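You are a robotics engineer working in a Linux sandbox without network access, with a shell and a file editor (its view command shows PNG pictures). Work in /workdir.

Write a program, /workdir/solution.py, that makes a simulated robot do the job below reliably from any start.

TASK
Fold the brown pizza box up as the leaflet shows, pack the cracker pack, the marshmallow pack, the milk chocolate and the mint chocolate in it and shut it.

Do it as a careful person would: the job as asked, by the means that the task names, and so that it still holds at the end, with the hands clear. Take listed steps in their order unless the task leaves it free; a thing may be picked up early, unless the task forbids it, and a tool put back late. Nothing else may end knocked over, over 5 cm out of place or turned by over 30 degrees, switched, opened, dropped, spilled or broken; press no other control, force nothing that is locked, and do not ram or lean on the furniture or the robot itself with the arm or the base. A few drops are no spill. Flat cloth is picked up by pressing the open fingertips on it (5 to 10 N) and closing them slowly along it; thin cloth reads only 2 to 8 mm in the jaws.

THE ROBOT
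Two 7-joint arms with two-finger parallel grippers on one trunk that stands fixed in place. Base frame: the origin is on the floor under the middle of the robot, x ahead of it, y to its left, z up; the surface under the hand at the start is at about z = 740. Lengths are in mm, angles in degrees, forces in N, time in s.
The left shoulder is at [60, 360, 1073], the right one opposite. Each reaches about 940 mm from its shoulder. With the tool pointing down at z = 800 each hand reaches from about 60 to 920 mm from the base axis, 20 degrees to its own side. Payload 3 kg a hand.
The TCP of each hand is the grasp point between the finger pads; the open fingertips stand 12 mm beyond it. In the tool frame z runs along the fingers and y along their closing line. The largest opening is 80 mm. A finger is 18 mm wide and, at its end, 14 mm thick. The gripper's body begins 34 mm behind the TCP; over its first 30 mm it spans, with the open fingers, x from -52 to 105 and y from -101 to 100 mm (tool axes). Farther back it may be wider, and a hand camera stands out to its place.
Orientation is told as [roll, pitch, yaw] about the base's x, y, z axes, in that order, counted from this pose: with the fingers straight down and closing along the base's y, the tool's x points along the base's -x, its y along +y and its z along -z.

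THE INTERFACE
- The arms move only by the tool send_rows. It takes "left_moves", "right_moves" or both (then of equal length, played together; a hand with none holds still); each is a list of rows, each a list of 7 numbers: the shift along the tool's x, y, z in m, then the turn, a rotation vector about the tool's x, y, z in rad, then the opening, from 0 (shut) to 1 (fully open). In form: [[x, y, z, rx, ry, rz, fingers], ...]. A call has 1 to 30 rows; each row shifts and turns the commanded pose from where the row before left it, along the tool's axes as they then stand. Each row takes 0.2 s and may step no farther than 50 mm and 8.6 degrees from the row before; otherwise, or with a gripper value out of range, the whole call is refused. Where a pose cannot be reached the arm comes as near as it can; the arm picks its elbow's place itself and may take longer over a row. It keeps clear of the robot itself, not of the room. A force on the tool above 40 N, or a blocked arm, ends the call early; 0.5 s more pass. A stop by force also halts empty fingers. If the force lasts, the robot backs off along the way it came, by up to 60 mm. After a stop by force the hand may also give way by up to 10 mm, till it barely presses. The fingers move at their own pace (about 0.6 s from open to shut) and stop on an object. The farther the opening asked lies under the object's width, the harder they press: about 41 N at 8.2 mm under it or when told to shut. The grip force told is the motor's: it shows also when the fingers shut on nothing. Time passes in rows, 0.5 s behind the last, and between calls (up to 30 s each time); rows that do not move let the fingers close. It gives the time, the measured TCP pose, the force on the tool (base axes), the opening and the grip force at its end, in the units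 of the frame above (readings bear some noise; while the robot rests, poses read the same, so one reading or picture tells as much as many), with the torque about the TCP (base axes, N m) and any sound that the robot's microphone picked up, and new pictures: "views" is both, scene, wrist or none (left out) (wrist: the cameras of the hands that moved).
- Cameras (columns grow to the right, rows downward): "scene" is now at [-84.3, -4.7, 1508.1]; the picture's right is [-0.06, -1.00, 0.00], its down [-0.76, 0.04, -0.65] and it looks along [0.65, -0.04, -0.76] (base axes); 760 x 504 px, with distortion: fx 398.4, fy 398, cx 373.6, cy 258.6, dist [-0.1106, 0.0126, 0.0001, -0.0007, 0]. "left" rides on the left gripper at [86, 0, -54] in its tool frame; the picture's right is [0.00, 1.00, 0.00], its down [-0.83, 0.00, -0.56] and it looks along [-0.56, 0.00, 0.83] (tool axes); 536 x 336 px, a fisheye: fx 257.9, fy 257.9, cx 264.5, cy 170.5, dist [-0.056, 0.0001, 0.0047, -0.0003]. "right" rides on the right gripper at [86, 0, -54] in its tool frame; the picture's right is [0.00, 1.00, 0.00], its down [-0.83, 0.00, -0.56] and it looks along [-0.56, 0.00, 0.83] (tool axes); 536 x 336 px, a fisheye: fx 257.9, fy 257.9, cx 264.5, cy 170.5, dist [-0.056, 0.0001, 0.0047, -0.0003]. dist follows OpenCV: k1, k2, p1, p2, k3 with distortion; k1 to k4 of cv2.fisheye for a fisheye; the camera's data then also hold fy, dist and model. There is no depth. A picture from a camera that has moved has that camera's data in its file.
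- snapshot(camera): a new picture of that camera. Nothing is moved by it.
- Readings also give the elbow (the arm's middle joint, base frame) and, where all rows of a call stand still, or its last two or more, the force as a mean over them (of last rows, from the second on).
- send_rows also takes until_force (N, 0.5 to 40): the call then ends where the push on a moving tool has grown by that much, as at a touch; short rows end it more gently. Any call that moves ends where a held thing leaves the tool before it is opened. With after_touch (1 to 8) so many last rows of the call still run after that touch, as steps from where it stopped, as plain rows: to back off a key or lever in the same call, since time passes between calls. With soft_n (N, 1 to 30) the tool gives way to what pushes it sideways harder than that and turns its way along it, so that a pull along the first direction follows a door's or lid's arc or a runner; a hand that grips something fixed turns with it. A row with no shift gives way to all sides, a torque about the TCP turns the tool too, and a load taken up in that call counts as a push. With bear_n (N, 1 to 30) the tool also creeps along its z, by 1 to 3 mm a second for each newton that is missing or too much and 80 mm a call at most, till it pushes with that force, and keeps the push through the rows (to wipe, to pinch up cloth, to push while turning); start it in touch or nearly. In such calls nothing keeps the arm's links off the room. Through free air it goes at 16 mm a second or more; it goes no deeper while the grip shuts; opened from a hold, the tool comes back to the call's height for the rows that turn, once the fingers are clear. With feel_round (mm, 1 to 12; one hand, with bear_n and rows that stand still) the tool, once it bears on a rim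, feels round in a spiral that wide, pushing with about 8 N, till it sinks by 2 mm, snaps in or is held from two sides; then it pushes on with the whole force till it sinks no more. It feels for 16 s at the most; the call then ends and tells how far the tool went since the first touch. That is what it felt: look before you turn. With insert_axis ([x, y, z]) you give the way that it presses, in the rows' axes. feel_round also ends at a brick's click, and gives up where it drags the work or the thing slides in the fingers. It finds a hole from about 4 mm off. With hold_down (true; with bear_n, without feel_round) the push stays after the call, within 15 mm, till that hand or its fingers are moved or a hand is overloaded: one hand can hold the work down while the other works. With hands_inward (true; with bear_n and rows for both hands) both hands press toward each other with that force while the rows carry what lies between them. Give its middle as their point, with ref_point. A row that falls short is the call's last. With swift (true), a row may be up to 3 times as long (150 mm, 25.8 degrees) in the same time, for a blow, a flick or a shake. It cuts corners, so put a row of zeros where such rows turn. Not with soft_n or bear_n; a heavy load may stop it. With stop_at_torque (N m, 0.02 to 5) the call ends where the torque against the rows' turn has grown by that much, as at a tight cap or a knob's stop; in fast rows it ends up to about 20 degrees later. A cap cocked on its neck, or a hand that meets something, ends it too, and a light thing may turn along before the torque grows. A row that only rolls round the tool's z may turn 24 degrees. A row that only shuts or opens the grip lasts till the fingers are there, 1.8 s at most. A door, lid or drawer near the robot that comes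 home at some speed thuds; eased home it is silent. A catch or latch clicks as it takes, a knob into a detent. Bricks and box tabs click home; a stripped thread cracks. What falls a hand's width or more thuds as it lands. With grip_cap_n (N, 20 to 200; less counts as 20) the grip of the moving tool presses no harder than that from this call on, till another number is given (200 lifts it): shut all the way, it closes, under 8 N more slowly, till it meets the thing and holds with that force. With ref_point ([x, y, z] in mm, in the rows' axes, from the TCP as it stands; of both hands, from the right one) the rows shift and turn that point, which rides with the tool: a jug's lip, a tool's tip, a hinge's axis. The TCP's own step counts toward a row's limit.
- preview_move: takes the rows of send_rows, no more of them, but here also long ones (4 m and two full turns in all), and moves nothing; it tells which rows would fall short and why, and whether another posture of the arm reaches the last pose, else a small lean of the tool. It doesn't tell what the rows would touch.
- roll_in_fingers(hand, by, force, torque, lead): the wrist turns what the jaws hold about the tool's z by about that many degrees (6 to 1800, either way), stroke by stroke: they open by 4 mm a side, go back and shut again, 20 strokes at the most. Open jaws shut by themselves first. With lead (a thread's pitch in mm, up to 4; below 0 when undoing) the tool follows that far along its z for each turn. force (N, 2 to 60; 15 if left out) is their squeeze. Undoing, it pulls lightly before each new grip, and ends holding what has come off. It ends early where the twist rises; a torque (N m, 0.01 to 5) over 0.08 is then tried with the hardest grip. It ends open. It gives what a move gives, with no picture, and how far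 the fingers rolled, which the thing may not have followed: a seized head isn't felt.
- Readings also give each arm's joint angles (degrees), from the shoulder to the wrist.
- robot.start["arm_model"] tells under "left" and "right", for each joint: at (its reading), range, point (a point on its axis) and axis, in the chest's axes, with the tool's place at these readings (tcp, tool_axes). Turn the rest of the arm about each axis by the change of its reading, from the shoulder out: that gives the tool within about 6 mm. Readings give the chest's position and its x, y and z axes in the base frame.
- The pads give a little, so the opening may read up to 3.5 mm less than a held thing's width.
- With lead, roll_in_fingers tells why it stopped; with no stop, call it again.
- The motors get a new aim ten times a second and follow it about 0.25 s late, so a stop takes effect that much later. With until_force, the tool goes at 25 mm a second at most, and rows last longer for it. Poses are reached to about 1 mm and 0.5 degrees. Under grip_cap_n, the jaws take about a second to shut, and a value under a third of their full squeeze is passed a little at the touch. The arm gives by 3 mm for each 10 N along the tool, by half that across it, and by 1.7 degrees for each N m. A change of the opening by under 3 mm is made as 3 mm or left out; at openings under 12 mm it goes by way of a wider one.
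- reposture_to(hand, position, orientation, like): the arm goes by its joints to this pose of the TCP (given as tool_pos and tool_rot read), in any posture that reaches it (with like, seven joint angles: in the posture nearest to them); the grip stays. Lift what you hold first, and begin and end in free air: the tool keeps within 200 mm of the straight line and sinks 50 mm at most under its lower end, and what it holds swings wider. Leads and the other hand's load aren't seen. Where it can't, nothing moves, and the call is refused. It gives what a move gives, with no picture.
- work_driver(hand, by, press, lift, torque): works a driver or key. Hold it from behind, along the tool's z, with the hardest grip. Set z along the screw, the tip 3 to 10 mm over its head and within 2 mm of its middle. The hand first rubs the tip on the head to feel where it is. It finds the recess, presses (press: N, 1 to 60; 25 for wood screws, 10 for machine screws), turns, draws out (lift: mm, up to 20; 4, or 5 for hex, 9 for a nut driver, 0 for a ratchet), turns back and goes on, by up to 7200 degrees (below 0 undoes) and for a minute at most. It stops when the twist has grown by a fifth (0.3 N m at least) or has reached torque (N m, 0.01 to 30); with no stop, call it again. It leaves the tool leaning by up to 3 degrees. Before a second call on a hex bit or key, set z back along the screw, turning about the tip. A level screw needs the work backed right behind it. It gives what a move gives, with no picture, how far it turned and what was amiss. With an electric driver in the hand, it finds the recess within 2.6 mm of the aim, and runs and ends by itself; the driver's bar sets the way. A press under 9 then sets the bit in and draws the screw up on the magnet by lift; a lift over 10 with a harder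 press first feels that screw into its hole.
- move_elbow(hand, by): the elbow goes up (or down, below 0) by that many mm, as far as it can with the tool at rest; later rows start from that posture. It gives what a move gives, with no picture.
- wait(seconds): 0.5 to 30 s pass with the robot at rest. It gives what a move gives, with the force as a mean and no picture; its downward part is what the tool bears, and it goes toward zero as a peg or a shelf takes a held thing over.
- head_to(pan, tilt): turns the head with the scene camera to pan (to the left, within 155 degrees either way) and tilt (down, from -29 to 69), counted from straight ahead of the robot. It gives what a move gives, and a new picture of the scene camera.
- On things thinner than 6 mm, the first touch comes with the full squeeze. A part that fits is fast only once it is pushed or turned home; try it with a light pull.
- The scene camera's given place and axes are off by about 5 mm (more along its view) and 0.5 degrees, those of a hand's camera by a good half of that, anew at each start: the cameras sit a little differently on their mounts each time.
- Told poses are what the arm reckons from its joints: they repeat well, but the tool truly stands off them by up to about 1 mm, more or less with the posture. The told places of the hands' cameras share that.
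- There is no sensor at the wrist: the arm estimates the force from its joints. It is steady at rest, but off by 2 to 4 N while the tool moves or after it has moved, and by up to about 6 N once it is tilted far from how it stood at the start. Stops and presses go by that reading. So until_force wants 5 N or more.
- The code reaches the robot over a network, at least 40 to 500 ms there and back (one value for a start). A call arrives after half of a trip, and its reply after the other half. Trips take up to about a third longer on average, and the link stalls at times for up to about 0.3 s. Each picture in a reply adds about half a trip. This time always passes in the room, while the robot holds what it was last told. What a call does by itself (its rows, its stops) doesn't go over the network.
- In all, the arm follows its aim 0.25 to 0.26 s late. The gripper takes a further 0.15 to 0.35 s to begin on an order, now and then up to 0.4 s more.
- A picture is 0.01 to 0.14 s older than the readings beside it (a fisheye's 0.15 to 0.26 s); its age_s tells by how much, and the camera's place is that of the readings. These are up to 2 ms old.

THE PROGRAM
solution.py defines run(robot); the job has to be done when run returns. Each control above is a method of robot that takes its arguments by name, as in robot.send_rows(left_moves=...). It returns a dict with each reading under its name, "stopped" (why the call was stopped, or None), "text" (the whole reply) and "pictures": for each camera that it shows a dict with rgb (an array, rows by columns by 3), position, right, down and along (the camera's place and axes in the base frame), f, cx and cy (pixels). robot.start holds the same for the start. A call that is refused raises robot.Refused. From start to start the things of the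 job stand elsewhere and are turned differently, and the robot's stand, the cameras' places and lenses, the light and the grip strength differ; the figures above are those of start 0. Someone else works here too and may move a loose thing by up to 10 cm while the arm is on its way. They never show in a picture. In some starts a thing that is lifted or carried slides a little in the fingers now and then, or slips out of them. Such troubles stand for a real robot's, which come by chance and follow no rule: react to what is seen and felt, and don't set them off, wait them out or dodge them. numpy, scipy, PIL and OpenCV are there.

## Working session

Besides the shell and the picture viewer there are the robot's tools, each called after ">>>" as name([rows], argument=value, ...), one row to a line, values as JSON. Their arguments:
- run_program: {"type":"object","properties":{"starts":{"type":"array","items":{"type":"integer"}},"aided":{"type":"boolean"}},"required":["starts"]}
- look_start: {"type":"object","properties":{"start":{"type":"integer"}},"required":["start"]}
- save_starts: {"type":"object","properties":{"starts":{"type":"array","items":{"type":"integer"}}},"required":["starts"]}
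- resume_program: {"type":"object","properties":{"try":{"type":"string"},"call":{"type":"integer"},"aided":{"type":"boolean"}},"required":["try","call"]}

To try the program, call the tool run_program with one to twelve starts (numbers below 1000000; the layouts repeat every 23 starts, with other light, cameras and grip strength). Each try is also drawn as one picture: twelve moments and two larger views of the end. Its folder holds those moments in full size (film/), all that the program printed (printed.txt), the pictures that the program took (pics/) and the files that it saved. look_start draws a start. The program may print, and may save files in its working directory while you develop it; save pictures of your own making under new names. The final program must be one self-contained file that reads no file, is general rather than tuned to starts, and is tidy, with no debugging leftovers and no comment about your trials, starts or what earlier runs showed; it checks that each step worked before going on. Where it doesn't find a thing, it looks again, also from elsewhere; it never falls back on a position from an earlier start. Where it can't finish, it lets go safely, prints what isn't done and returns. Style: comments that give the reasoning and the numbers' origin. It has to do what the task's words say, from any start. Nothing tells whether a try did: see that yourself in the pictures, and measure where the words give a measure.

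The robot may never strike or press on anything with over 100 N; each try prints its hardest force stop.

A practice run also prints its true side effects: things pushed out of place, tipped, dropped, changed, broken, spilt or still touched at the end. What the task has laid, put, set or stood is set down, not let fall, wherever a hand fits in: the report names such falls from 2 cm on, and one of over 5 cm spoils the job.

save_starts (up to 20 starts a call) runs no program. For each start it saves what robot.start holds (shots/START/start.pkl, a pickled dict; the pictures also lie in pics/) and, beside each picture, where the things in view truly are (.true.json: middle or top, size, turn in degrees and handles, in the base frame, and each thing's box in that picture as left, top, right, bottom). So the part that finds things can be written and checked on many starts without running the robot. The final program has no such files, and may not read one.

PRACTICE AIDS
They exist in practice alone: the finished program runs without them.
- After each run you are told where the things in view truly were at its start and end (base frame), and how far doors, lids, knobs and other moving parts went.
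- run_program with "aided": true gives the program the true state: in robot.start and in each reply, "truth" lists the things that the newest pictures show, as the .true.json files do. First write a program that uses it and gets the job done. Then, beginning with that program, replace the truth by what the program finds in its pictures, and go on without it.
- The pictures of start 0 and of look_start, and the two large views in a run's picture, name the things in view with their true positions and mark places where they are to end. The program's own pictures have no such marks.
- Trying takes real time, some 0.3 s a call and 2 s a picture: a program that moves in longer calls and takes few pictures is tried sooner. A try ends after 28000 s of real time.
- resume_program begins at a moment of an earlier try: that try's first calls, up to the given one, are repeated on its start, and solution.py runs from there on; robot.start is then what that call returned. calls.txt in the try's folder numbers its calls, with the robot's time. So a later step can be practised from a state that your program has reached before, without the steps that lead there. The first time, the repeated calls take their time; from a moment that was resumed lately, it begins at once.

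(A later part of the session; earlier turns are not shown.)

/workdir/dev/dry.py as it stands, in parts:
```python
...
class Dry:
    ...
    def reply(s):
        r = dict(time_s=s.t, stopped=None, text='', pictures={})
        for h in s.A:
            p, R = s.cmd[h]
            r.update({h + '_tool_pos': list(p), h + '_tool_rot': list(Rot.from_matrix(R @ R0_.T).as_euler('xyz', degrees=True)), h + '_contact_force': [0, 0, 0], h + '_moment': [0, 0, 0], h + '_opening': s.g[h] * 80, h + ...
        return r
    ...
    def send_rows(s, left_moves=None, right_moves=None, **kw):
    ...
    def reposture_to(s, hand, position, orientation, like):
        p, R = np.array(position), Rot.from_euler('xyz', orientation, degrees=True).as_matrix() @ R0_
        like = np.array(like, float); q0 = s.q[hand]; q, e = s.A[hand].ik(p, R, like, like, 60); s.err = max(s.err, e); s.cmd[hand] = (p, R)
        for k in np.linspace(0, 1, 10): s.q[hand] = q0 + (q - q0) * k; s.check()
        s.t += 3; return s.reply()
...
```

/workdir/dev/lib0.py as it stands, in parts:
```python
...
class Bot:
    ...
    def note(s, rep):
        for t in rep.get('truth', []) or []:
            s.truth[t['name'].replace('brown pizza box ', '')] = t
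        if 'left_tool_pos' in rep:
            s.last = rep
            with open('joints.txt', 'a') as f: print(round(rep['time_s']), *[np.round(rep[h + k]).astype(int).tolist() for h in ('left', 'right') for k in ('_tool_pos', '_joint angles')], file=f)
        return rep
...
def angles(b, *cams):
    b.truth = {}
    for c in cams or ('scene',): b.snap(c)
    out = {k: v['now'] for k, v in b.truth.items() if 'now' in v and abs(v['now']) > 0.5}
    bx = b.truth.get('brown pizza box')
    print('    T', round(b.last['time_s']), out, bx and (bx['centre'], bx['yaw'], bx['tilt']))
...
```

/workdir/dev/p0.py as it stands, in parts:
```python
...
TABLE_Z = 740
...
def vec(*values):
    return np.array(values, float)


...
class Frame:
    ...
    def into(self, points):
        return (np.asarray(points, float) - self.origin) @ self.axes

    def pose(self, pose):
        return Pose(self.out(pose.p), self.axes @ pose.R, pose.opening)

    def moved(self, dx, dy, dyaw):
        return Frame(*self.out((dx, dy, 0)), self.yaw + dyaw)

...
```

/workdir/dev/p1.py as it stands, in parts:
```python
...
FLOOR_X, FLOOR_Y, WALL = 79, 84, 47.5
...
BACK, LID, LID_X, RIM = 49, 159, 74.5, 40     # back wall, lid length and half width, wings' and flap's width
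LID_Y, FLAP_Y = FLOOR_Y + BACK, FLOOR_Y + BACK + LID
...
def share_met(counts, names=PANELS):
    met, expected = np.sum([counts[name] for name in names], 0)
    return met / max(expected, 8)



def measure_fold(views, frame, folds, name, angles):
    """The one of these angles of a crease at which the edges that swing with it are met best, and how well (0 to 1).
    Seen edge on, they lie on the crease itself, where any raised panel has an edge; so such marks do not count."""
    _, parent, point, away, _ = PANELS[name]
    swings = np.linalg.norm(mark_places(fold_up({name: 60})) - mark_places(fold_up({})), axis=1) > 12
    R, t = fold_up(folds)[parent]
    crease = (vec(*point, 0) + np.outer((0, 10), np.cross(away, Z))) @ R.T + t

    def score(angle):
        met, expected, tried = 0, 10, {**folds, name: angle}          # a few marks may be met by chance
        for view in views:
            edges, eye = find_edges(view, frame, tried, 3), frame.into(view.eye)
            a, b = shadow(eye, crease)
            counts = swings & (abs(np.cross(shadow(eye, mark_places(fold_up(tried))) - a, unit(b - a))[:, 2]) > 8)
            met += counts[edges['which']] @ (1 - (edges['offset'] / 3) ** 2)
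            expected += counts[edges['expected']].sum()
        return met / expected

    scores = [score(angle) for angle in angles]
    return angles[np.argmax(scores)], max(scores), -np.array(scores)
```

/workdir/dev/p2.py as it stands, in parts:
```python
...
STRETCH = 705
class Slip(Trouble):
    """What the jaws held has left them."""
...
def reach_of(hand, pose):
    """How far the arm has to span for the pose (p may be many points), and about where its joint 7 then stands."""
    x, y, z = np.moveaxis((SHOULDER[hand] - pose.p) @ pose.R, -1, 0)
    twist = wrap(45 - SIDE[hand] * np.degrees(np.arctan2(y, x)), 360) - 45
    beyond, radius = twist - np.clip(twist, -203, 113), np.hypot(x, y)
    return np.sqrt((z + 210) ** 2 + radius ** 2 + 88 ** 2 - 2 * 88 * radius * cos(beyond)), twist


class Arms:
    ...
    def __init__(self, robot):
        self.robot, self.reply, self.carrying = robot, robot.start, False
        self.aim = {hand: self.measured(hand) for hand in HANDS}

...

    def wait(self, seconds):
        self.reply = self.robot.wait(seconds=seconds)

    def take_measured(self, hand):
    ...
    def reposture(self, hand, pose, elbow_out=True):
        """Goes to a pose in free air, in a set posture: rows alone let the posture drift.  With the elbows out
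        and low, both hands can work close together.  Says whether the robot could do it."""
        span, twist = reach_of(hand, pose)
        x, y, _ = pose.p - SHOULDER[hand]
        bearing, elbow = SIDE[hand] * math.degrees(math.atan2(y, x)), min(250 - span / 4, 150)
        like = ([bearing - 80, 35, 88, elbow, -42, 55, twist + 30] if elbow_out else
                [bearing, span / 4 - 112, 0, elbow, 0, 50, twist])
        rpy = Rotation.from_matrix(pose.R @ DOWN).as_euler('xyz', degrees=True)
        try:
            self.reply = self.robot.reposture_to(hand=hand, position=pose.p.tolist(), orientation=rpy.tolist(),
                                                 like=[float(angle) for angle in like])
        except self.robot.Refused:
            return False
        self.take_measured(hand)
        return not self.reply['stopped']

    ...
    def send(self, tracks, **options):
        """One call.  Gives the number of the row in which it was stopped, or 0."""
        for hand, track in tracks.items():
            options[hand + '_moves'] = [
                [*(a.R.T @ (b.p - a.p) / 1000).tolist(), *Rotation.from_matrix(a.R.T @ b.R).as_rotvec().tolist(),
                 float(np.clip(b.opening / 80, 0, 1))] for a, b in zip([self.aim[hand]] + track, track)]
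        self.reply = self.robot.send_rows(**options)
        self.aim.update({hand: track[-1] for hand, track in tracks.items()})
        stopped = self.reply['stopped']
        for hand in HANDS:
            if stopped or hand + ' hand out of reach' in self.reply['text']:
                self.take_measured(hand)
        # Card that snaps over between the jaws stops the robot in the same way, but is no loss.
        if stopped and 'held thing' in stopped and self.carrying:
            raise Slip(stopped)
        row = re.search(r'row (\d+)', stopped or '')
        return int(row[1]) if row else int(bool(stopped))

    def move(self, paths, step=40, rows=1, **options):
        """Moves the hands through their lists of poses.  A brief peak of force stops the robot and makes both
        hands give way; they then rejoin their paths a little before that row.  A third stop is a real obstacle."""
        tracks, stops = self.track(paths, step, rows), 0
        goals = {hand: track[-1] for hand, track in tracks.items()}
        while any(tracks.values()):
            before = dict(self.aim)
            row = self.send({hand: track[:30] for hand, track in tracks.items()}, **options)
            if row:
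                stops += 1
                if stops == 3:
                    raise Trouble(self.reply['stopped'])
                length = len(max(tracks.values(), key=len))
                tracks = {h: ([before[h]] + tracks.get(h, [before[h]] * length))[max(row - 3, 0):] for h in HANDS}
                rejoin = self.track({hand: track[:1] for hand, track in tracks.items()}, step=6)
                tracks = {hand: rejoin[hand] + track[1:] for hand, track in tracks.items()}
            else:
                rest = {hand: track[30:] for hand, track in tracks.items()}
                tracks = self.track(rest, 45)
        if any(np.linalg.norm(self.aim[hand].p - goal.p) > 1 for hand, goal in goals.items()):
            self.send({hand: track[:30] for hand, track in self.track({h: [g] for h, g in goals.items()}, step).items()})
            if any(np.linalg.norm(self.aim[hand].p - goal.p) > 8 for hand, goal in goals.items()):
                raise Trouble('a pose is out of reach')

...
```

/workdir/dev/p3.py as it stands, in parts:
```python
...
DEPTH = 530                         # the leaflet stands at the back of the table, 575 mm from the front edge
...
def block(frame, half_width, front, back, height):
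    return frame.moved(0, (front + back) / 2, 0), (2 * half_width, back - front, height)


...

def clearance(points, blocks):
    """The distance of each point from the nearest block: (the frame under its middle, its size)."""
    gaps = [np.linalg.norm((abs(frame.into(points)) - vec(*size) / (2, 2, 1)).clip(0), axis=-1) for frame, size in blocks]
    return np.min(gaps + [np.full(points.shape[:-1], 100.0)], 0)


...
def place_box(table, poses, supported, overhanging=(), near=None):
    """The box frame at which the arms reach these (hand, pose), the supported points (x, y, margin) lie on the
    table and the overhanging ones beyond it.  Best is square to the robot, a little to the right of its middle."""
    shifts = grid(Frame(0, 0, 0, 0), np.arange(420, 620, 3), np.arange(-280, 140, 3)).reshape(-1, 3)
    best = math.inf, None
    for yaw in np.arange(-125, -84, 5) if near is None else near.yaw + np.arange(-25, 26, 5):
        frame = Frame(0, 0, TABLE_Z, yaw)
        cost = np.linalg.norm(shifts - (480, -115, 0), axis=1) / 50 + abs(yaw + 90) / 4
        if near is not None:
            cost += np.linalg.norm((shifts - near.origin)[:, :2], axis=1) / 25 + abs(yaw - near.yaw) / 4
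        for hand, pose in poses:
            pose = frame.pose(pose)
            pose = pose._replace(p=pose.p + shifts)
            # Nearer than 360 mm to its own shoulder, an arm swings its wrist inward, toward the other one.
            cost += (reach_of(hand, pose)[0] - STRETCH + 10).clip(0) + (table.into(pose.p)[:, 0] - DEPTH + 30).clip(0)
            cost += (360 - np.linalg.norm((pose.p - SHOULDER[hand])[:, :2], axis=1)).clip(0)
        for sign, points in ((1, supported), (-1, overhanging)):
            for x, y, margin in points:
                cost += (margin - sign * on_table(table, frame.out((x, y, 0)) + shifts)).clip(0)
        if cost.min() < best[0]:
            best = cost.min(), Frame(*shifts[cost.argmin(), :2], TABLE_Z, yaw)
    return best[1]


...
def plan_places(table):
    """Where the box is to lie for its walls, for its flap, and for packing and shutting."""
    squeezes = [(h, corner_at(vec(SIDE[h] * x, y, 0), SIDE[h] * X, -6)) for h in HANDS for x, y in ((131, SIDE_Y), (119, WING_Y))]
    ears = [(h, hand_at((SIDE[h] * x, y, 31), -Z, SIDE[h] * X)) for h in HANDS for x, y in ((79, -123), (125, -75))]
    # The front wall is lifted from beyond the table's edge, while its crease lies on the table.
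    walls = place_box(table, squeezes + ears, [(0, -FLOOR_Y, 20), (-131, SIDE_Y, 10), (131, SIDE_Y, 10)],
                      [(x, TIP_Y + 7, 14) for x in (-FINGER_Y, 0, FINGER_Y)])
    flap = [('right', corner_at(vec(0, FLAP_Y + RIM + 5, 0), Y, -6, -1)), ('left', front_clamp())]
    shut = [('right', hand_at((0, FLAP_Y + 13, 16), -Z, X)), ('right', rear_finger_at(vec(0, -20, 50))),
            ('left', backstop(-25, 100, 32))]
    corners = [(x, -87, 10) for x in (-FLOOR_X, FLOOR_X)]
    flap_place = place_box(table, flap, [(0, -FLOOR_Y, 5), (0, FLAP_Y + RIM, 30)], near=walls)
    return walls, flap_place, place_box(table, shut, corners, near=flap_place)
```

```bash
cd /workdir && grep -h -E "heard|held thing" runs/04[67]_*/log.txt | cut -c1-220 | head -40; sed -n '/>> roll_in/,/>> look/p' runs/047_start1/log.txt | cut -c1-200
```

```text
164 t308 L4 | [0, -77, 23] F[-1, 1, 0] o16.5 | [8, 216, 18] F[2, 0, 0] o79.7 stopped in row 2 (left hand): the held thing left the tool; the commanded pose is now the measured one
   !! roll_in Slip('stopped in row 2 (left hand): the held thing left the tool; the commanded pose is now the measured one')
   !! fold_front Slip('stopped in row 2 (left hand): the held thing left the tool; the commanded pose is now the measured one')
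168 t316 reposture_to left | [-431, 19, 300] F[0, 3, -1] o30.5 | [36, 216, 58] F[2, -2, -2] o79.8 [-5, -22, 0, 146, 0, 55, -6]  heard: thud, thud, thud, thud
174 t322 L7 | [-1, -80, 63] F[-12, -3, 28] o0.0 | [6, 214, 109] F[1, -1, -2] o80.1  heard: click, click
167 t343 L4 | [0, -77, 22] F[1, 1, 1] o23.0 | [8, 216, 18] F[-1, -1, 0] o79.8 stopped in row 4 (left hand): the held thing left the tool; the commanded pose is now the measured one
   !! roll_in Slip('stopped in row 4 (left hand): the held thing left the tool; the commanded pose is now the measured one')
   !! fold_front Slip('stopped in row 4 (left hand): the held thing left the tool; the commanded pose is now the measured one')
165 t382 L4 | [0, -76, 22] F[0, 0, 0] o15.9 | [7, 216, 18] F[1, -1, 0] o79.8 stopped in row 1 (left hand): the held thing left the tool; the commanded pose is now the measured one
   !! roll_in Slip('stopped in row 1 (left hand): the held thing left the tool; the commanded pose is now the measured one')
   !! fold_front Slip('stopped in row 1 (left hand): the held thing left the tool; the commanded pose is now the measured one')
169 t391 reposture_to left | [-435, 24, 300] F[1, 0, -2] o29.9 | [36, 216, 58] F[1, -2, 0] o79.8 [-6, -21, 0, 146, 0, 55, -6]  heard: thud
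194 t337 L7 | [-1, -79, 63] F[-7, -1, 29] o0.0 | [7, 215, 110] F[1, 0, -2] o79.8  heard: click, click
181 t388 L4 | [1, -79, 26] F[1, 0, 2] o10.1 | [7, 215, 18] F[-1, 3, -2] o79.9 stopped in row 3 (left hand): the held thing left the tool; the commanded p
199 t414 L7 | [0, -78, 63] F[-8, -4, 24] o0.0 | [6, 215, 109] F[0, 2, -2] o79.9  heard: click, click
176 t391 L4 | [0, -76, 23] F[0, 0, 0] o16.2 | [7, 216, 18] F[1, 0, 2] o79.8 stopped in row 1 (left hand): the held thing left the tool; the commanded p
178 t395 L6R6 | [-1, -78, 21] F[1, 0, 0] o16.8 | [7, 216, 18] F[1, -1, 2] o79.8 stopped in row 6 (left hand): the held thing left the tool; the commanded p
198 t421 L7 | [0, -78, 63] F[-7, -1, 24] o0.0 | [7, 215, 110] F[0, 0, 0] o79.8  heard: click, click
    >> roll_in
155 t357 L6 | [0, -110, 92] F[0, -2, 0] o39.6 | [7, 216, 17] F[1, 2, 14] o79.7 
        true {'rfe': 85, 'fw': 67, 'lfe': 88, 'iw': 2, 'wt': 59} ([-1, 3, 2], 0)
157 t359 L5 | [0, -98, 86] F[-1, -1, 2] o39.6 | [7, 216, 17] F[0, 3, 13] o79.7 
        true {'rfe': 86, 'fw': 73, 'lfe': 88, 'iw': 4, 'wt': 67} ([-1, 3, 1], 0)
159 t362 L8 | [0, -83, 71] F[-1, -1, 4] o42.7 | [7, 216, 17] F[0, 2, 13] o79.7 
        true {'rfe': 98, 'fw': 83, 'lfe': 94, 'iw': 9, 'wt': 78} ([-1, 3, 1], 0)
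161 t365 L5 | [1, -76, 64] F[0, -5, 7] o44.9 | [7, 216, 17] F[0, 3, 13] o79.9 
        true {'rfe': 108, 'fw': 91, 'lfe': 104, 'iw': 11, 'wt': 79} ([-1, 3, 1], 0)
163 t367 L4 | [2, -69, 60] F[1, -8, 13] o44.4 | [7, 216, 17] F[0, 3, 12] o79.9 
        true {'rfe': 107, 'fw': 91, 'lfe': 104, 'iw': 14, 'wt': 82} ([-1, 3, 1], 0)
165 t369 L4 | [0, -67, 47] F[2, -2, 3] o45.6 | [7, 216, 17] F[0, 3, 12] o79.9 
        true {'rs': 90, 'rfe': 92, 'fw': 91, 'lfe': 93, 'iw': 21, 'wt': 94} ([-1, 3, 1], 0)
167 t371 L4 | [1, -68, 40] F[1, -1, 6] o39.6 | [7, 216, 17] F[1, 2, 13] o79.9 
        true {'rs': 90, 'rfe': 90, 'fw': 89, 'lfe': 90, 'iw': 32, 'wt': 98} ([-1, 3, 1], 0)
169 t373 L4 | [0, -66, 38] F[0, -1, 0] o32.6 | [8, 217, 18] F[2, 3, -1] o79.9 stopped in row 3 (right hand): the force on the tool passed its limit at 40
        true {'rs': 90, 'rfe': 90, 'fw': 89, 'lfe': 90, 'iw': 39, 'wt': 97} ([-1, 4, 2], 0)
171 t376 L6R6 | [0, -72, 32] F[-1, 1, 4] o32.2 | [8, 216, 17] F[4, 4, 12] o79.9 
        true {'rfe': 90, 'fw': 89, 'lfe': 90, 'iw': 51, 'wt': 98} ([-1, 3, 2], 0)
173 t378 L4 | [0, -72, 32] F[0, 2, 4] o32.2 | [8, 216, 17] F[5, 3, 12] o79.9 
        true {'rfe': 90, 'fw': 89, 'lfe': 90, 'iw': 56, 'wt': 97} ([-1, 3, 2], 0)
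175 t380 L4 | [0, -72, 24] F[0, 0, 4] o32.2 | [8, 216, 17] F[4, 4, 12] o79.9 
        true {'rfe': 90, 'fw': 89, 'lfe': 90, 'iw': 62, 'wt': 97} ([-1, 3, 2], 0)
177 t383 L4 | [0, -73, 24] F[1, 8, 1] o25.7 | [7, 215, 18] F[2, 1, 13] o79.9 
        true {'rs': 89, 'rfe': 90, 'fw': 89, 'lfe': 90, 'iw': 71, 'wt': 90} ([-2, 2, 1], 0)
179 t386 L4 | [0, -76, 25] F[2, 5, 3] o18.7 | [7, 215, 18] F[1, 1, 14] o79.9 
        true {'rfe': 90, 'fw': 89, 'lfe': 90, 'iw': 95, 'wt': 75} ([-1, 2, 1], 0)
181 t388 L4 | [1, -79, 26] F[1, 0, 2] o10.1 | [7, 215, 18] F[-1, 3, -2] o79.9 stopped in row 3 (left hand): the held thing left the tool; the commanded p
        true {'rfe': 90, 'fw': 90, 'lfe': 90, 'iw': 110, 'wt': 70} ([-1, 2, 2], 0)
183 t392 L6R6 | [-1, -79, 22] F[0, 3, 0] o12.0 | [7, 215, 18] F[1, -2, 14] o79.9 
        true {'rfe': 90, 'fw': 90, 'lfe': 90, 'iw': 103, 'wt': 77} ([-1, 2, 2], 0)
185 t394 L4 | [-1, -79, 22] F[-2, 2, 1] o10.6 | [7, 215, 18] F[1, -1, 13] o79.9 
        true {'rfe': 90, 'fw': 90, 'lfe': 90, 'iw': 104, 'wt': 76} ([-1, 2, 3], 1)
187 t398 L4 | [0, -79, 22] F[1, 3, 0] o11.5 | [7, 216, 18] F[0, -1, 13] o79.9 
        true {'rfe': 90, 'fw': 90, 'lfe': 90, 'iw': 102, 'wt': 78} ([-1, 2, 2], 0)
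189 t401 L4 | [-1, -79, 22] F[0, -2, 0] o15.1 | [7, 216, 18] F[0, -1, 13] o79.9 
        true {'rfe': 90, 'fw': 90, 'lfe': 90, 'iw': 100, 'wt': 79} ([-1, 2, 2], 0)
191 t403 L4 | [0, -82, 21] F[0, -2, 1] o21.1 | [7, 216, 18] F[0, -1, 12] o79.9 
        true {'rfe': 90, 'fw': 90, 'lfe': 90, 'iw': 100, 'wt': 79} ([-1, 2, 2], 0)
193 t405 L2 | [0, -83, 23] F[0, 0, 0] o74.9 | [7, 216, 18] F[0, -1, 12] o79.9 
        true {'rfe': 90, 'fw': 90, 'lfe': 90, 'iw': 100, 'wt': 79} ([-1, 2, 2], 0)
195 t408 L3 | [0, -64, 111] F[0, -1, 0] o79.9 | [7, 216, 18] F[0, 0, 13] o79.9 
        true {'rfe': 90, 'fw': 90, 'lfe': 90, 'iw': 100, 'wt': 79} ([-1, 2, 2], 0)
197 t410 R3 | [0, -64, 110] F[0, 0, 2] o79.9 | [7, 216, 109] F[0, 3, -3] o79.9 
    >> press_tabs
198 t412 L3 | [0, -80, 67] F[0, -2, 1] o0.0 | [6, 216, 109] F[-1, 2, -2] o79.9 
199 t414 L7 | [0, -78, 63] F[-8, -4, 24] o0.0 | [6, 215, 109] F[0, 2, -2] o79.9  heard: click, click
200 t415 L2 | [-1, -79, 111] F[0, -2, 1] o0.0 | [6, 216, 109] F[-1, 1, -4] o79.9 
    >> look
```

```bash
cd /workdir && sed -n '/>> fold_wings/,/>> look/p' runs/048_start0/log.txt | cut -c1-200 | head -80; sed -n '/>> shut/,$p' runs/047_start1/log.txt | cut -c1-200
```

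```text
  >> fold_wings
    >> raise_rims
1 t347 L7R7 | [-127, 227, 73] F[1, 1, 1] o0.0 | [127, 228, 71] F[1, 0, -1] o0.0 
        true {'lbe': 87, 'rbe': 84, 'ls': 89, 'rs': 89} ([-1, -5, 2], 0)
      >> feel_table
4 t348 L3R3 | [-127, 227, 17] F[0, 1, 1] o0.0 | [127, 227, 16] F[2, -1, 0] o0.0 
        true {'lbe': 87, 'rbe': 84, 'ls': 89, 'rs': 89} ([-1, -5, 2], 0)
7 t351 L9R9 | [-127, 227, 13] F[-2, 0, 5] o0.0 | [127, 227, 13] F[4, -3, 6] o0.0 
        true {'lbe': 87, 'rbe': 84, 'ls': 89, 'rs': 89} ([-1, -5, 2], 0)
10 t352 L2R2 | [-126, 227, 13] F[-1, 3, 0] o0.0 | [127, 227, 13] F[4, -2, 3] o0.0 
        true {'lbe': 87, 'rbe': 84, 'ls': 89, 'rs': 89} ([-1, -5, 2], 0)
13 t355 L7R7 | [-122, 227, 13] F[-5, 2, 1] o0.0 | [123, 227, 13] F[6, -1, -1] o0.0 
        true {'lbe': 87, 'rbe': 84, 'ls': 89, 'rs': 89} ([-1, -5, 2], 0)
16 t356 L3R3 | [-122, 227, 13] F[-8, 2, 1] o0.0 | [122, 227, 13] F[10, -1, 0] o0.0 
        true {'lbe': 87, 'rbe': 84, 'ls': 89, 'rs': 89} ([-1, -5, 1], 0)
19 t357 L1R1 | [-122, 227, 13] F[-8, 2, 1] o0.0 | [122, 227, 13] F[10, -1, 0] o0.0 
        true {'lbe': 87, 'rbe': 84, 'ls': 89, 'rs': 89} ([-1, -5, 1], 0)
22 t358 L1R1 | [-122, 227, 13] F[-10, 2, 1] o0.0 | [122, 227, 13] F[12, -2, 1] o0.0 
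        true {'lbe': 87, 'rbe': 84, 'ls': 89, 'rs': 89} ([-1, -5, 1], 0)
25 t360 L5R5 | [-122, 228, 20] F[-11, 3, -1] o0.0 | [122, 228, 19] F[12, -1, -3] o0.0 
        true {'lbe': 87, 'rbe': 84, 'ls': 89, 'rs': 89} ([-1, -5, 4], 1)
28 t362 L6R6 | [-122, 228, 20] F[-19, 3, 0] o0.0 | [122, 229, 19] F[19, -1, -3] o0.0 
        true {'llw': 3, 'rlw': 2, 'lbe': 87, 'rbe': 84, 'ls': 89, 'rs': 89} ([-1, -4, 3], 1)
31 t363 L3R3 | [-122, 229, 19] F[-21, 2, 0] o0.0 | [122, 229, 19] F[22, -1, -2] o0.0 
        true {'llw': 5, 'rlw': 5, 'lbe': 87, 'rbe': 84, 'ls': 89, 'rs': 89} ([-2, -3, 2], 1)
34 t364 L2R2 | [-122, 230, 19] F[-22, 2, 0] o0.0 | [122, 228, 19] F[24, 0, -2] o0.0 
        true {'llw': 8, 'rlw': 8, 'lbe': 87, 'rbe': 84, 'ls': 89, 'rs': 89} ([-3, -3, 2], 0)
37 t366 L2R2 | [-121, 230, 19] F[-22, 1, 0] o0.0 | [122, 229, 19] F[26, -1, -1] o0.0 
        true {'llw': 8, 'rlw': 9, 'lbe': 87, 'rbe': 84, 'ls': 89, 'rs': 89} ([-2, -3, 2], 0)
40 t366 L1R1 | [-121, 230, 20] F[-25, 1, 2] o0.0 | [122, 229, 19] F[27, -1, -1] o0.0 
        true {'llw': 9, 'rlw': 9, 'lbe': 87, 'rbe': 84, 'ls': 89, 'rs': 89} ([-2, -3, 2], 0)
43 t371 L20R20 | [-104, 229, 48] F[-12, 1, 10] o0.0 | [102, 228, 46] F[10, 2, 3] o0.0 
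        true {'llw': 58, 'rlw': 63, 'lbe': 87, 'rbe': 84, 'ls': 89, 'rs': 89, 'lfe': 90} ([-2, -3, 2], 0)
46 t373 L6R6 | [-123, 227, 28] F[-2, 1, 3] o0.0 | [123, 227, 26] F[1, -1, -1] o0.0 
        true {'llw': 18, 'rlw': 29, 'lbe': 87, 'rbe': 84, 'ls': 89, 'rs': 89} ([1, -5, 2], 0)
49 t374 L2R2 | [-130, 227, 29] F[-1, 1, 1] o0.0 | [130, 227, 29] F[1, 1, -1] o0.0 
        true {'llw': 19, 'rlw': 29, 'lbe': 87, 'rbe': 84, 'ls': 89, 'rs': 89} ([1, -5, 2], 0)
52 t376 L3R3 | [-127, 227, 17] F[-2, 2, 0] o0.0 | [127, 227, 16] F[2, -1, 0] o0.0 
        true {'llw': 19, 'rlw': 29, 'lbe': 87, 'rbe': 84, 'ls': 89, 'rs': 89} ([1, -5, 2], 0)
55 t377 L3R3 | [-119, 227, 22] F[-2, 0, 1] o0.0 | [120, 227, 21] F[2, 0, -1] o0.0 
        true {'llw': 24, 'rlw': 30, 'lbe': 87, 'rbe': 84, 'ls': 89, 'rs': 89} ([1, -6, 2], 1)
58 t384 L30 | [-60, 228, 30] F[-5, 2, 5] o0.0 | [121, 227, 22] F[5, 0, 1] o0.0 
        true {'llw': 141, 'rlw': 36, 'lbe': 87, 'rbe': 84, 'ls': 89, 'rs': 89, 'lfe': 90} ([5, -5, 1], 0)
61 t385 L2 | [-58, 228, 27] F[-2, 3, 4] o0.0 | [121, 227, 22] F[4, 0, 1] o0.0 
        true {'llw': 150, 'rlw': 35, 'lbe': 87, 'rbe': 84, 'ls': 89, 'rs': 89, 'lfe': 90} ([4, -6, 2], 0)
64 t389 wait  | [-58, 228, 26] F[-1, 3, 3] o0.0 | [121, 227, 22] F[4, 0, 1] o0.0 
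65 t391 L9 | [-83, 227, 43] F[0, 2, 1] o0.0 | [119, 227, 21] F[1, -1, -1] o0.0 
        true {'llw': 92, 'rlw': 31, 'lbe': 87, 'rbe': 84, 'ls': 89, 'rs': 89, 'lfe': 90} ([2, -6, 2], 0)
68 t393 L6 | [-85, 227, 21] F[0, 0, 2] o0.0 | [119, 227, 21] F[1, -2, -1] o0.0 
        true {'llw': 92, 'rlw': 29, 'lbe': 87, 'rbe': 84, 'ls': 89, 'rs': 89, 'lfe': 90} ([2, -6, 2], 0)
71 t400 R30 | [-87, 228, 22] F[-4, -1, 2] o0.0 | [61, 228, 29] F[5, -3, 1] o0.0 
        true {'llw': 99, 'rlw': 144, 'lbe': 87, 'rbe': 84, 'ls': 89, 'rs': 89, 'rfe': 90} ([0, -6, 1], 0)
74 t401 R2 | [-86, 228, 22] F[-4, 0, 1] o0.0 | [58, 227, 25] F[3, -1, 1] o0.0 
        true {'llw': 99, 'rlw': 153, 'lbe': 87, 'rbe': 84, 'ls': 89, 'rs': 89, 'rfe': 90} ([0, -6, 2], 0)
77 t405 wait  | [-86, 228, 22] F[-4, 0, 2] o0.0 | [58, 227, 25] F[3, -1, 0] o0.0 
78 t408 R9 | [-85, 227, 21] F[0, -1, 0] o0.0 | [84, 227, 42] F[2, 0, -2] o0.0 
        true {'llw': 92, 'rlw': 94, 'lbe': 87, 'rbe': 84, 'ls': 89, 'rs': 89, 'lfe': 90, 'rfe': 90} ([1, -6, 2], 0)
81 t410 R6 | [-85, 227, 21] F[-1, -1, 1] o0.0 | [85, 227, 20] F[2, 0, -1] o0.0 
        true {'llw': 92, 'rlw': 92, 'lbe': 87, 'rbe': 84, 'ls': 89, 'rs': 89, 'lfe': 90} ([1, -6, 1], 0)
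84 t412 L7R7 | [-103, 228, 21] F[1, 0, 1] o0.0 | [103, 227, 20] F[0, -1, -1] o0.0 
        true {'llw': 87, 'rlw': 88, 'lbe': 87, 'rbe': 84, 'ls': 89, 'rs': 89, 'rfe': 90} ([1, -6, 1], 0)
87 t413 L3R3 | [-103, 228, 102] F[0, 1, 1] o0.0 | [104, 227, 101] F[3, 0, -1] o0.0 
        true {'llw': 87, 'rlw': 88, 'lbe': 87, 'rbe': 84, 'ls': 89, 'rs': 89, 'rfe': 90} ([1, -6, 1], 0)
    >> look
  >> shut
    >> clamp
338 t699 L7 | [-86, -80, 86] F[1, -1, 1] o29.8 | [129, 39, 232] F[1, 1, -1] o0.0 
339 t701 L4 | [-42, -80, 44] F[0, -1, 0] o29.8 | [129, 39, 232] F[0, 5, -2] o0.0 
340 t702 L2 | [-43, -80, 44] F[1, -1, 0] o9.4 | [129, 39, 232] F[0, 5, -2] o0.0 
    >> raise_back
341 t705 R9 | [-43, -80, 44] F[1, -3, 2] o9.4 | [-1, 305, 93] F[0, 1, -1] o34.1 
342 t707 R5 | [-43, -80, 44] F[0, -2, 0] o9.4 | [0, 305, 29] F[3, 4, -2] o34.1 
343 t709 R4 | [-43, -81, 44] F[0, -2, 1] o9.4 | [-1, 292, 34] F[0, 5, 0] o34.3 
344 t710 R1 | [-43, -80, 44] F[1, -1, 1] o9.4 | [-1, 292, 35] F[1, 2, 3] o2.4 
345 t716 R22 | [-43, -80, 44] F[1, -2, 0] o9.4 | [-1, 53, 229] F[0, 1, -1] o2.4 
346 t719 wait  | [-43, -80, 44] F[0, -2, 1] o9.4 | [-1, 53, 229] F[1, 0, -2] o2.4 
347 t722 R11 | [-43, -81, 44] F[1, -3, 0] o9.4 | [-1, 259, 149] F[0, 4, -1] o2.4 
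348 t725 R2 | [-43, -80, 44] F[1, -1, 1] o9.4 | [-1, 258, 149] F[0, 2, -3] o79.9 
349 t726 R3 | [-43, -80, 44] F[1, -1, 1] o9.4 | [-1, 257, 125] F[-1, 2, 1] o79.9 
350 t728 L2 | [-43, -80, 44] F[1, -1, 1] o30.2 | [-1, 257, 125] F[-1, 2, 1] o79.9 
351 t729 L2 | [-77, -80, 79] F[1, -2, 1] o30.2 | [-1, 257, 125] F[2, 2, 0] o79.9 
    >> lower_lid
352 t731 L2 | [-76, -86, 72] F[0, -2, 1] o0.0 | [-1, 257, 125] F[1, 1, -1] o79.9 
353 t733 L5 | [-76, -87, 64] F[-1, -2, 13] o0.0 | [-1, 257, 125] F[2, 1, 0] o79.9  LIMl6=-25
354 t740 R30 | [-76, -86, 64] F[-1, -2, 14] o0.0 | [0, -32, 189] F[0, 4, -2] o79.9  LIMl6=-25
355 t742 R6 | [-76, -86, 64] F[0, -2, 14] o0.0 | [-1, -67, 162] F[1, 4, -2] o79.9  LIMl6=-25
356 t743 L3 | [-125, -87, 84] F[1, -1, 0] o0.0 | [0, -66, 162] F[1, 4, -1] o79.9 
357 t745 R4 | [-126, -87, 84] F[1, -2, 0] o0.0 | [0, -79, 140] F[0, 4, 1] o79.9 
    >> tuck_flap
358 t748 L12 | [-34, 121, 38] F[-1, -1, 1] o0.0 | [0, -79, 141] F[-1, 3, 0] o79.9 
359 t750 L4 | [-34, 109, 38] F[2, -1, 1] o0.0 | [0, -79, 141] F[0, 3, 0] o79.9 
360 t753 R8 | [-33, 108, 38] F[2, -1, 0] o0.0 | [-1, -37, 125] F[0, 2, 0] o79.9 
361 t759 R28 | [-33, 108, 38] F[1, 0, -1] o0.0 | [0, -32, 73] F[0, 2, 2] o79.9 
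362 t761 R6 | [-33, 108, 38] F[0, -1, 0] o0.0 | [0, -51, 81] F[0, 3, -1] o79.9 
363 t764 R11 | [-33, 108, 38] F[0, 0, 0] o0.0 | [0, -53, 61] F[1, 1, 2] o79.7 
364 t767 L10R10 | [-34, 130, 45] F[1, -1, 0] o0.0 | [0, -39, 114] F[1, 3, -1] o79.9 
365 t769 L3R3 | [-129, 140, 105] F[1, -2, 1] o0.0 | [0, -22, 185] F[-2, 2, -2] o79.9 
    >> look
366 t770 L1 | [-129, 140, 120] F[0, 0, 0] o0.0 | [0, -22, 185] F[0, 1, -1] o79.9 
367 t772 L4R4 | [-129, 40, 232] F[0, -2, 1] o0.0 | [130, 40, 232] F[0, 3, -3] o79.9 
368 t776 reposture_to left | [-130, 39, 232] F[0, -1, 0] o0.0 | [130, 40, 232] F[1, 2, -1] o79.9 [-19, 38, 67, 107, -40, 62, -26] 
369 t777 reposture_to right | [-131, 40, 232] F[0, 0, 0] o0.0 | [130, 40, 232] F[1, 2, -1] o79.9 [-83, 28, 94, 134, -35, 53, -57] 
370 snapshot left
371 snapshot right
      >> locate
   !! locate Trouble('the box is not to be seen')
371 t777 ['shut'] box [506, -156, -89] err [-1.0, -4.9, 0.3] share 0.0 true {'right back ear': 90, 'right lid wing': 88, 'back wall': 87, 'lid': 93, 'right side': 89, 'left back ear': 90, 'left lid wi
   !! look Trouble('the box is not to be seen')
   !! shut Trouble('the box is not to be seen')
  >> let_go
372 t780 L3R3 | [-131, 40, 232] F[0, 0, 0] o79.9 | [130, 40, 232] F[1, 2, -1] o79.9 
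373 t782 L1R1 | [-131, 40, 232] F[0, 0, 0] o79.9 | [130, 40, 232] F[1, 2, 0] o79.9 
374 t785 reposture_to left | [-557, -29, 300] F[0, -1, 0] o79.9 | [130, 40, 232] F[1, 3, -1] o79.9 [-6, -22, 0, 146, 0, 55, -5] 
375 t788 reposture_to right | [-556, -29, 300] F[0, -2, 1] o79.9 | [244, -39, 300] F[-1, 4, -4] o79.9 [-6, -22, 0, 146, 0, 55, -6] 
```

```bash
cd /workdir/dev && cp p2.py p2_047.py && cp p3.py p3_047.py && python3 - <<'EOF'
import re
def sub(path, a, b):
    s = open(path).read()
    assert s.count(a) == 1, (path, a[:60], s.count(a))
    open(path, 'w').write(s.replace(a, b))

# ---- p1
sub('p1.py', "    return angles[np.argmax(scores)], max(scores), -np.array(scores)", "    return angles[np.argmax(scores)], max(scores)")
sub('p1.py', "    return met / max(expected, 8)\n\n\n\n", "    return met / max(expected, 8)\n\n\n")

# ---- p2
sub('p2.py', """        self.robot, self.reply, self.carrying = robot, robot.start, False
""", """        self.robot, self.reply, self.carrying, self.clicks = robot, robot.start, False, 0
""")
sub('p2.py', """    def wait(self, seconds):
        self.reply = self.robot.wait(seconds=seconds)
""", """    def note(self, reply):
        self.reply = reply
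        self.clicks += reply['text'].count('click')

    def wait(self, seconds):
        self.note(self.robot.wait(seconds=seconds))
""")
sub('p2.py', """            self.reply = self.robot.reposture_to(hand=hand, position=pose.p.tolist(), orientation=rpy.tolist(),
                                                 like=[float(angle) for angle in like])
""", """            self.note(self.robot.reposture_to(hand=hand, position=pose.p.tolist(), orientation=rpy.tolist(),
                                              like=[float(angle) for angle in like]))
""")
sub('p2.py', "        self.reply = self.robot.send_rows(**options)\n", "        self.note(self.robot.send_rows(**options))\n")
sub('p2.py', """        # Card that snaps over between the jaws stops the robot in the same way, but is no loss.
        if stopped and 'held thing' in stopped and self.carrying:
            raise Slip(stopped)
""", """        # No pack is under 30 mm wide.  Card that snaps over between the jaws is told as a loss too, but is none.
        if self.carrying and ('held thing' in (stopped or '') or min(map(self.opening, tracks)) < 10):
            self.carrying = False
            raise Slip('the pack slipped out')
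""")
sub('p2.py', """                stops += 1
                if stops == 3:
""", """                stops += 0.5 if 'held thing' in self.reply['stopped'] else 1
                if stops >= 3:
""")

# ---- p3
sub('p3.py', """def clearance(points, blocks):""", """def walls_around(frame):
    \"\"\"The same for a pack that lies in the box or on its lid.  The walls are made thick toward the outside, so that
    none passes between the points by which a hand is tested.\"\"\"
    sides = [block(frame.moved(k * 96, 0, 0), 20, -87, FLAP_Y, 51) for k in (-1, 1)]
    return sides + [block(frame, 82, y, y + depth, 51) for y, depth in ((-116, 40), (78, 20), (FLAP_Y, 40))]


def top_at(point, blocks):
    \"\"\"The height of the topmost block under the point, or the table's.\"\"\"
    return max([TABLE_Z] + [frame.origin[2] + size[2] for frame, size in blocks
                            if (abs(frame.into(point))[:2] < vec(*size[:2]) / 2).all()])


def clearance(points, blocks):""")
sub('p3.py', """            cost += (reach_of(hand, pose)[0] - STRETCH + 10).clip(0) + (table.into(pose.p)[:, 0] - DEPTH + 30).clip(0)
""", """            span = reach_of(hand, pose)[0]
            cost += (span - STRETCH + 10).clip(0) + (span - STRETCH + 30).clip(0) / 10
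            cost += (table.into(pose.p)[:, 0] - DEPTH + 30).clip(0)
""")
sub('p3.py', """            # Nearer than 360 mm to its own shoulder, an arm swings its wrist inward, toward the other one.
            span = reach_of""", """            # An arm follows less closely when nearly stretched.  Nearer than 360 mm to its own shoulder,
            # it swings its wrist inward, toward the other one.
            span = reach_of""")
sub('p3.py', """    corners = [(x, -87, 10) for x in (-FLOOR_X, FLOOR_X)]
    flap_place = place_box(table, flap, [(0, -FLOOR_Y, 5), (0, FLAP_Y + RIM, 30)], near=walls)
""", """    corners = [(-FLOOR_X, -87, 10), (FLOOR_X, -87, -25)]        # the left one gets pressed down
    flap_place = place_box(table, flap, [(0, -50, 5), (0, FLAP_Y + RIM, 30)], near=walls)
""")
EOF
grep -n "def " p4.py | head -80
```

```text
15:    def __init__(self, robot):
26:    def go(self, hand, *poses, **options):
30:    def go_together(self, hands, at, *points, **options):
34:    def rise(self, hands, height):
38:    def fly(self, hand, pose, elbow_out=True):
48:    def stand_aside(self, *hands):
54:    def let_go(self):
61:    def feel_table(self, poses):
73:    def view(self, camera):
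76:    def find_blank(self):
88:    def calibrate(self, frame):
110:    def survey(self):
129:    def find_packs(self, names, scene=None):
151:    def see_packs(self, hand):
161:    def look(self):
175:    def locate(self):
187:    def blocks_beside(self, name):
190:    def blocks_now(self, name):
193:    def blocks_later(self, name):
197:    def grasp_for(self, name):
200:    def lies_handy(self, name):
204:    def spot_for(self, name, grasp, keep_off):
207:    def pick(self, name):
233:    def release(self, hand, width):
240:    def shift(self, name, keep_off):
260:    def work_room(self):
271:    def clear_packs(self):
288:    def carry(self, goal):
292:        def at(hand, out, up):
308:    def set_out(self):
325:    def raise_rims(self, outward, middle, hinge, width, peak, hold):
331:        def at(hand, x, z, lean=-6):
334:        def go(*points, **options):
337:        def push():
340:        def squeeze(x, z, wanted):
354:        def on_rim(angle, along):
368:        def on_arc(angle):
375:        def behind(angle):
398:    def fold_sides(self):
404:    def turn_ears(self, ends):
407:        def at(hand, angle, opening, z=31):
411:        def clear(hand, x, y):
427:    def check_pinch(self, hands, low=1.2, high=4.5):
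432:    def fold_ears(self):
439:    def hold_down(self):
441:        def at(z):
446:    def lift_front(self):
449:        def at(y, z, lean=0):
452:        def on_arc(angle, push):
463:    def crease_top(self):
466:        def at(front, top, inner, push=0, opening=0, along=22):
470:        def through(*keys):
483:    def roll_in(self):
486:        def at(inner, outer, z, lean=0):
498:    def press_tabs(self):
500:        def at(z):
506:    def fold_front(self):
517:    def fold_wings(self):
523:    def clamp(self, x=0, z=10, lean=0):
532:    def drag(self, pose, goal):
536:    def fold_flap(self):
551:    def put_in(self, name):
574:    def pack(self):
581:    def raise_back(self):
583:        def pinch(back, flap, opening=0, along=18):
587:        def above(y, z, opening):
590:        def through(*keys):
604:    def lower_lid(self):
606:        def behind(back, lid, along):
611:        def press(z, out=0):
615:        def through(*keys):
624:    def tuck_flap(self):
627:        def straddle(gape, flap, along=28, more=0):
634:        def on_top(gape, along=100):
647:    def shut(self):
658:def run(robot):
```

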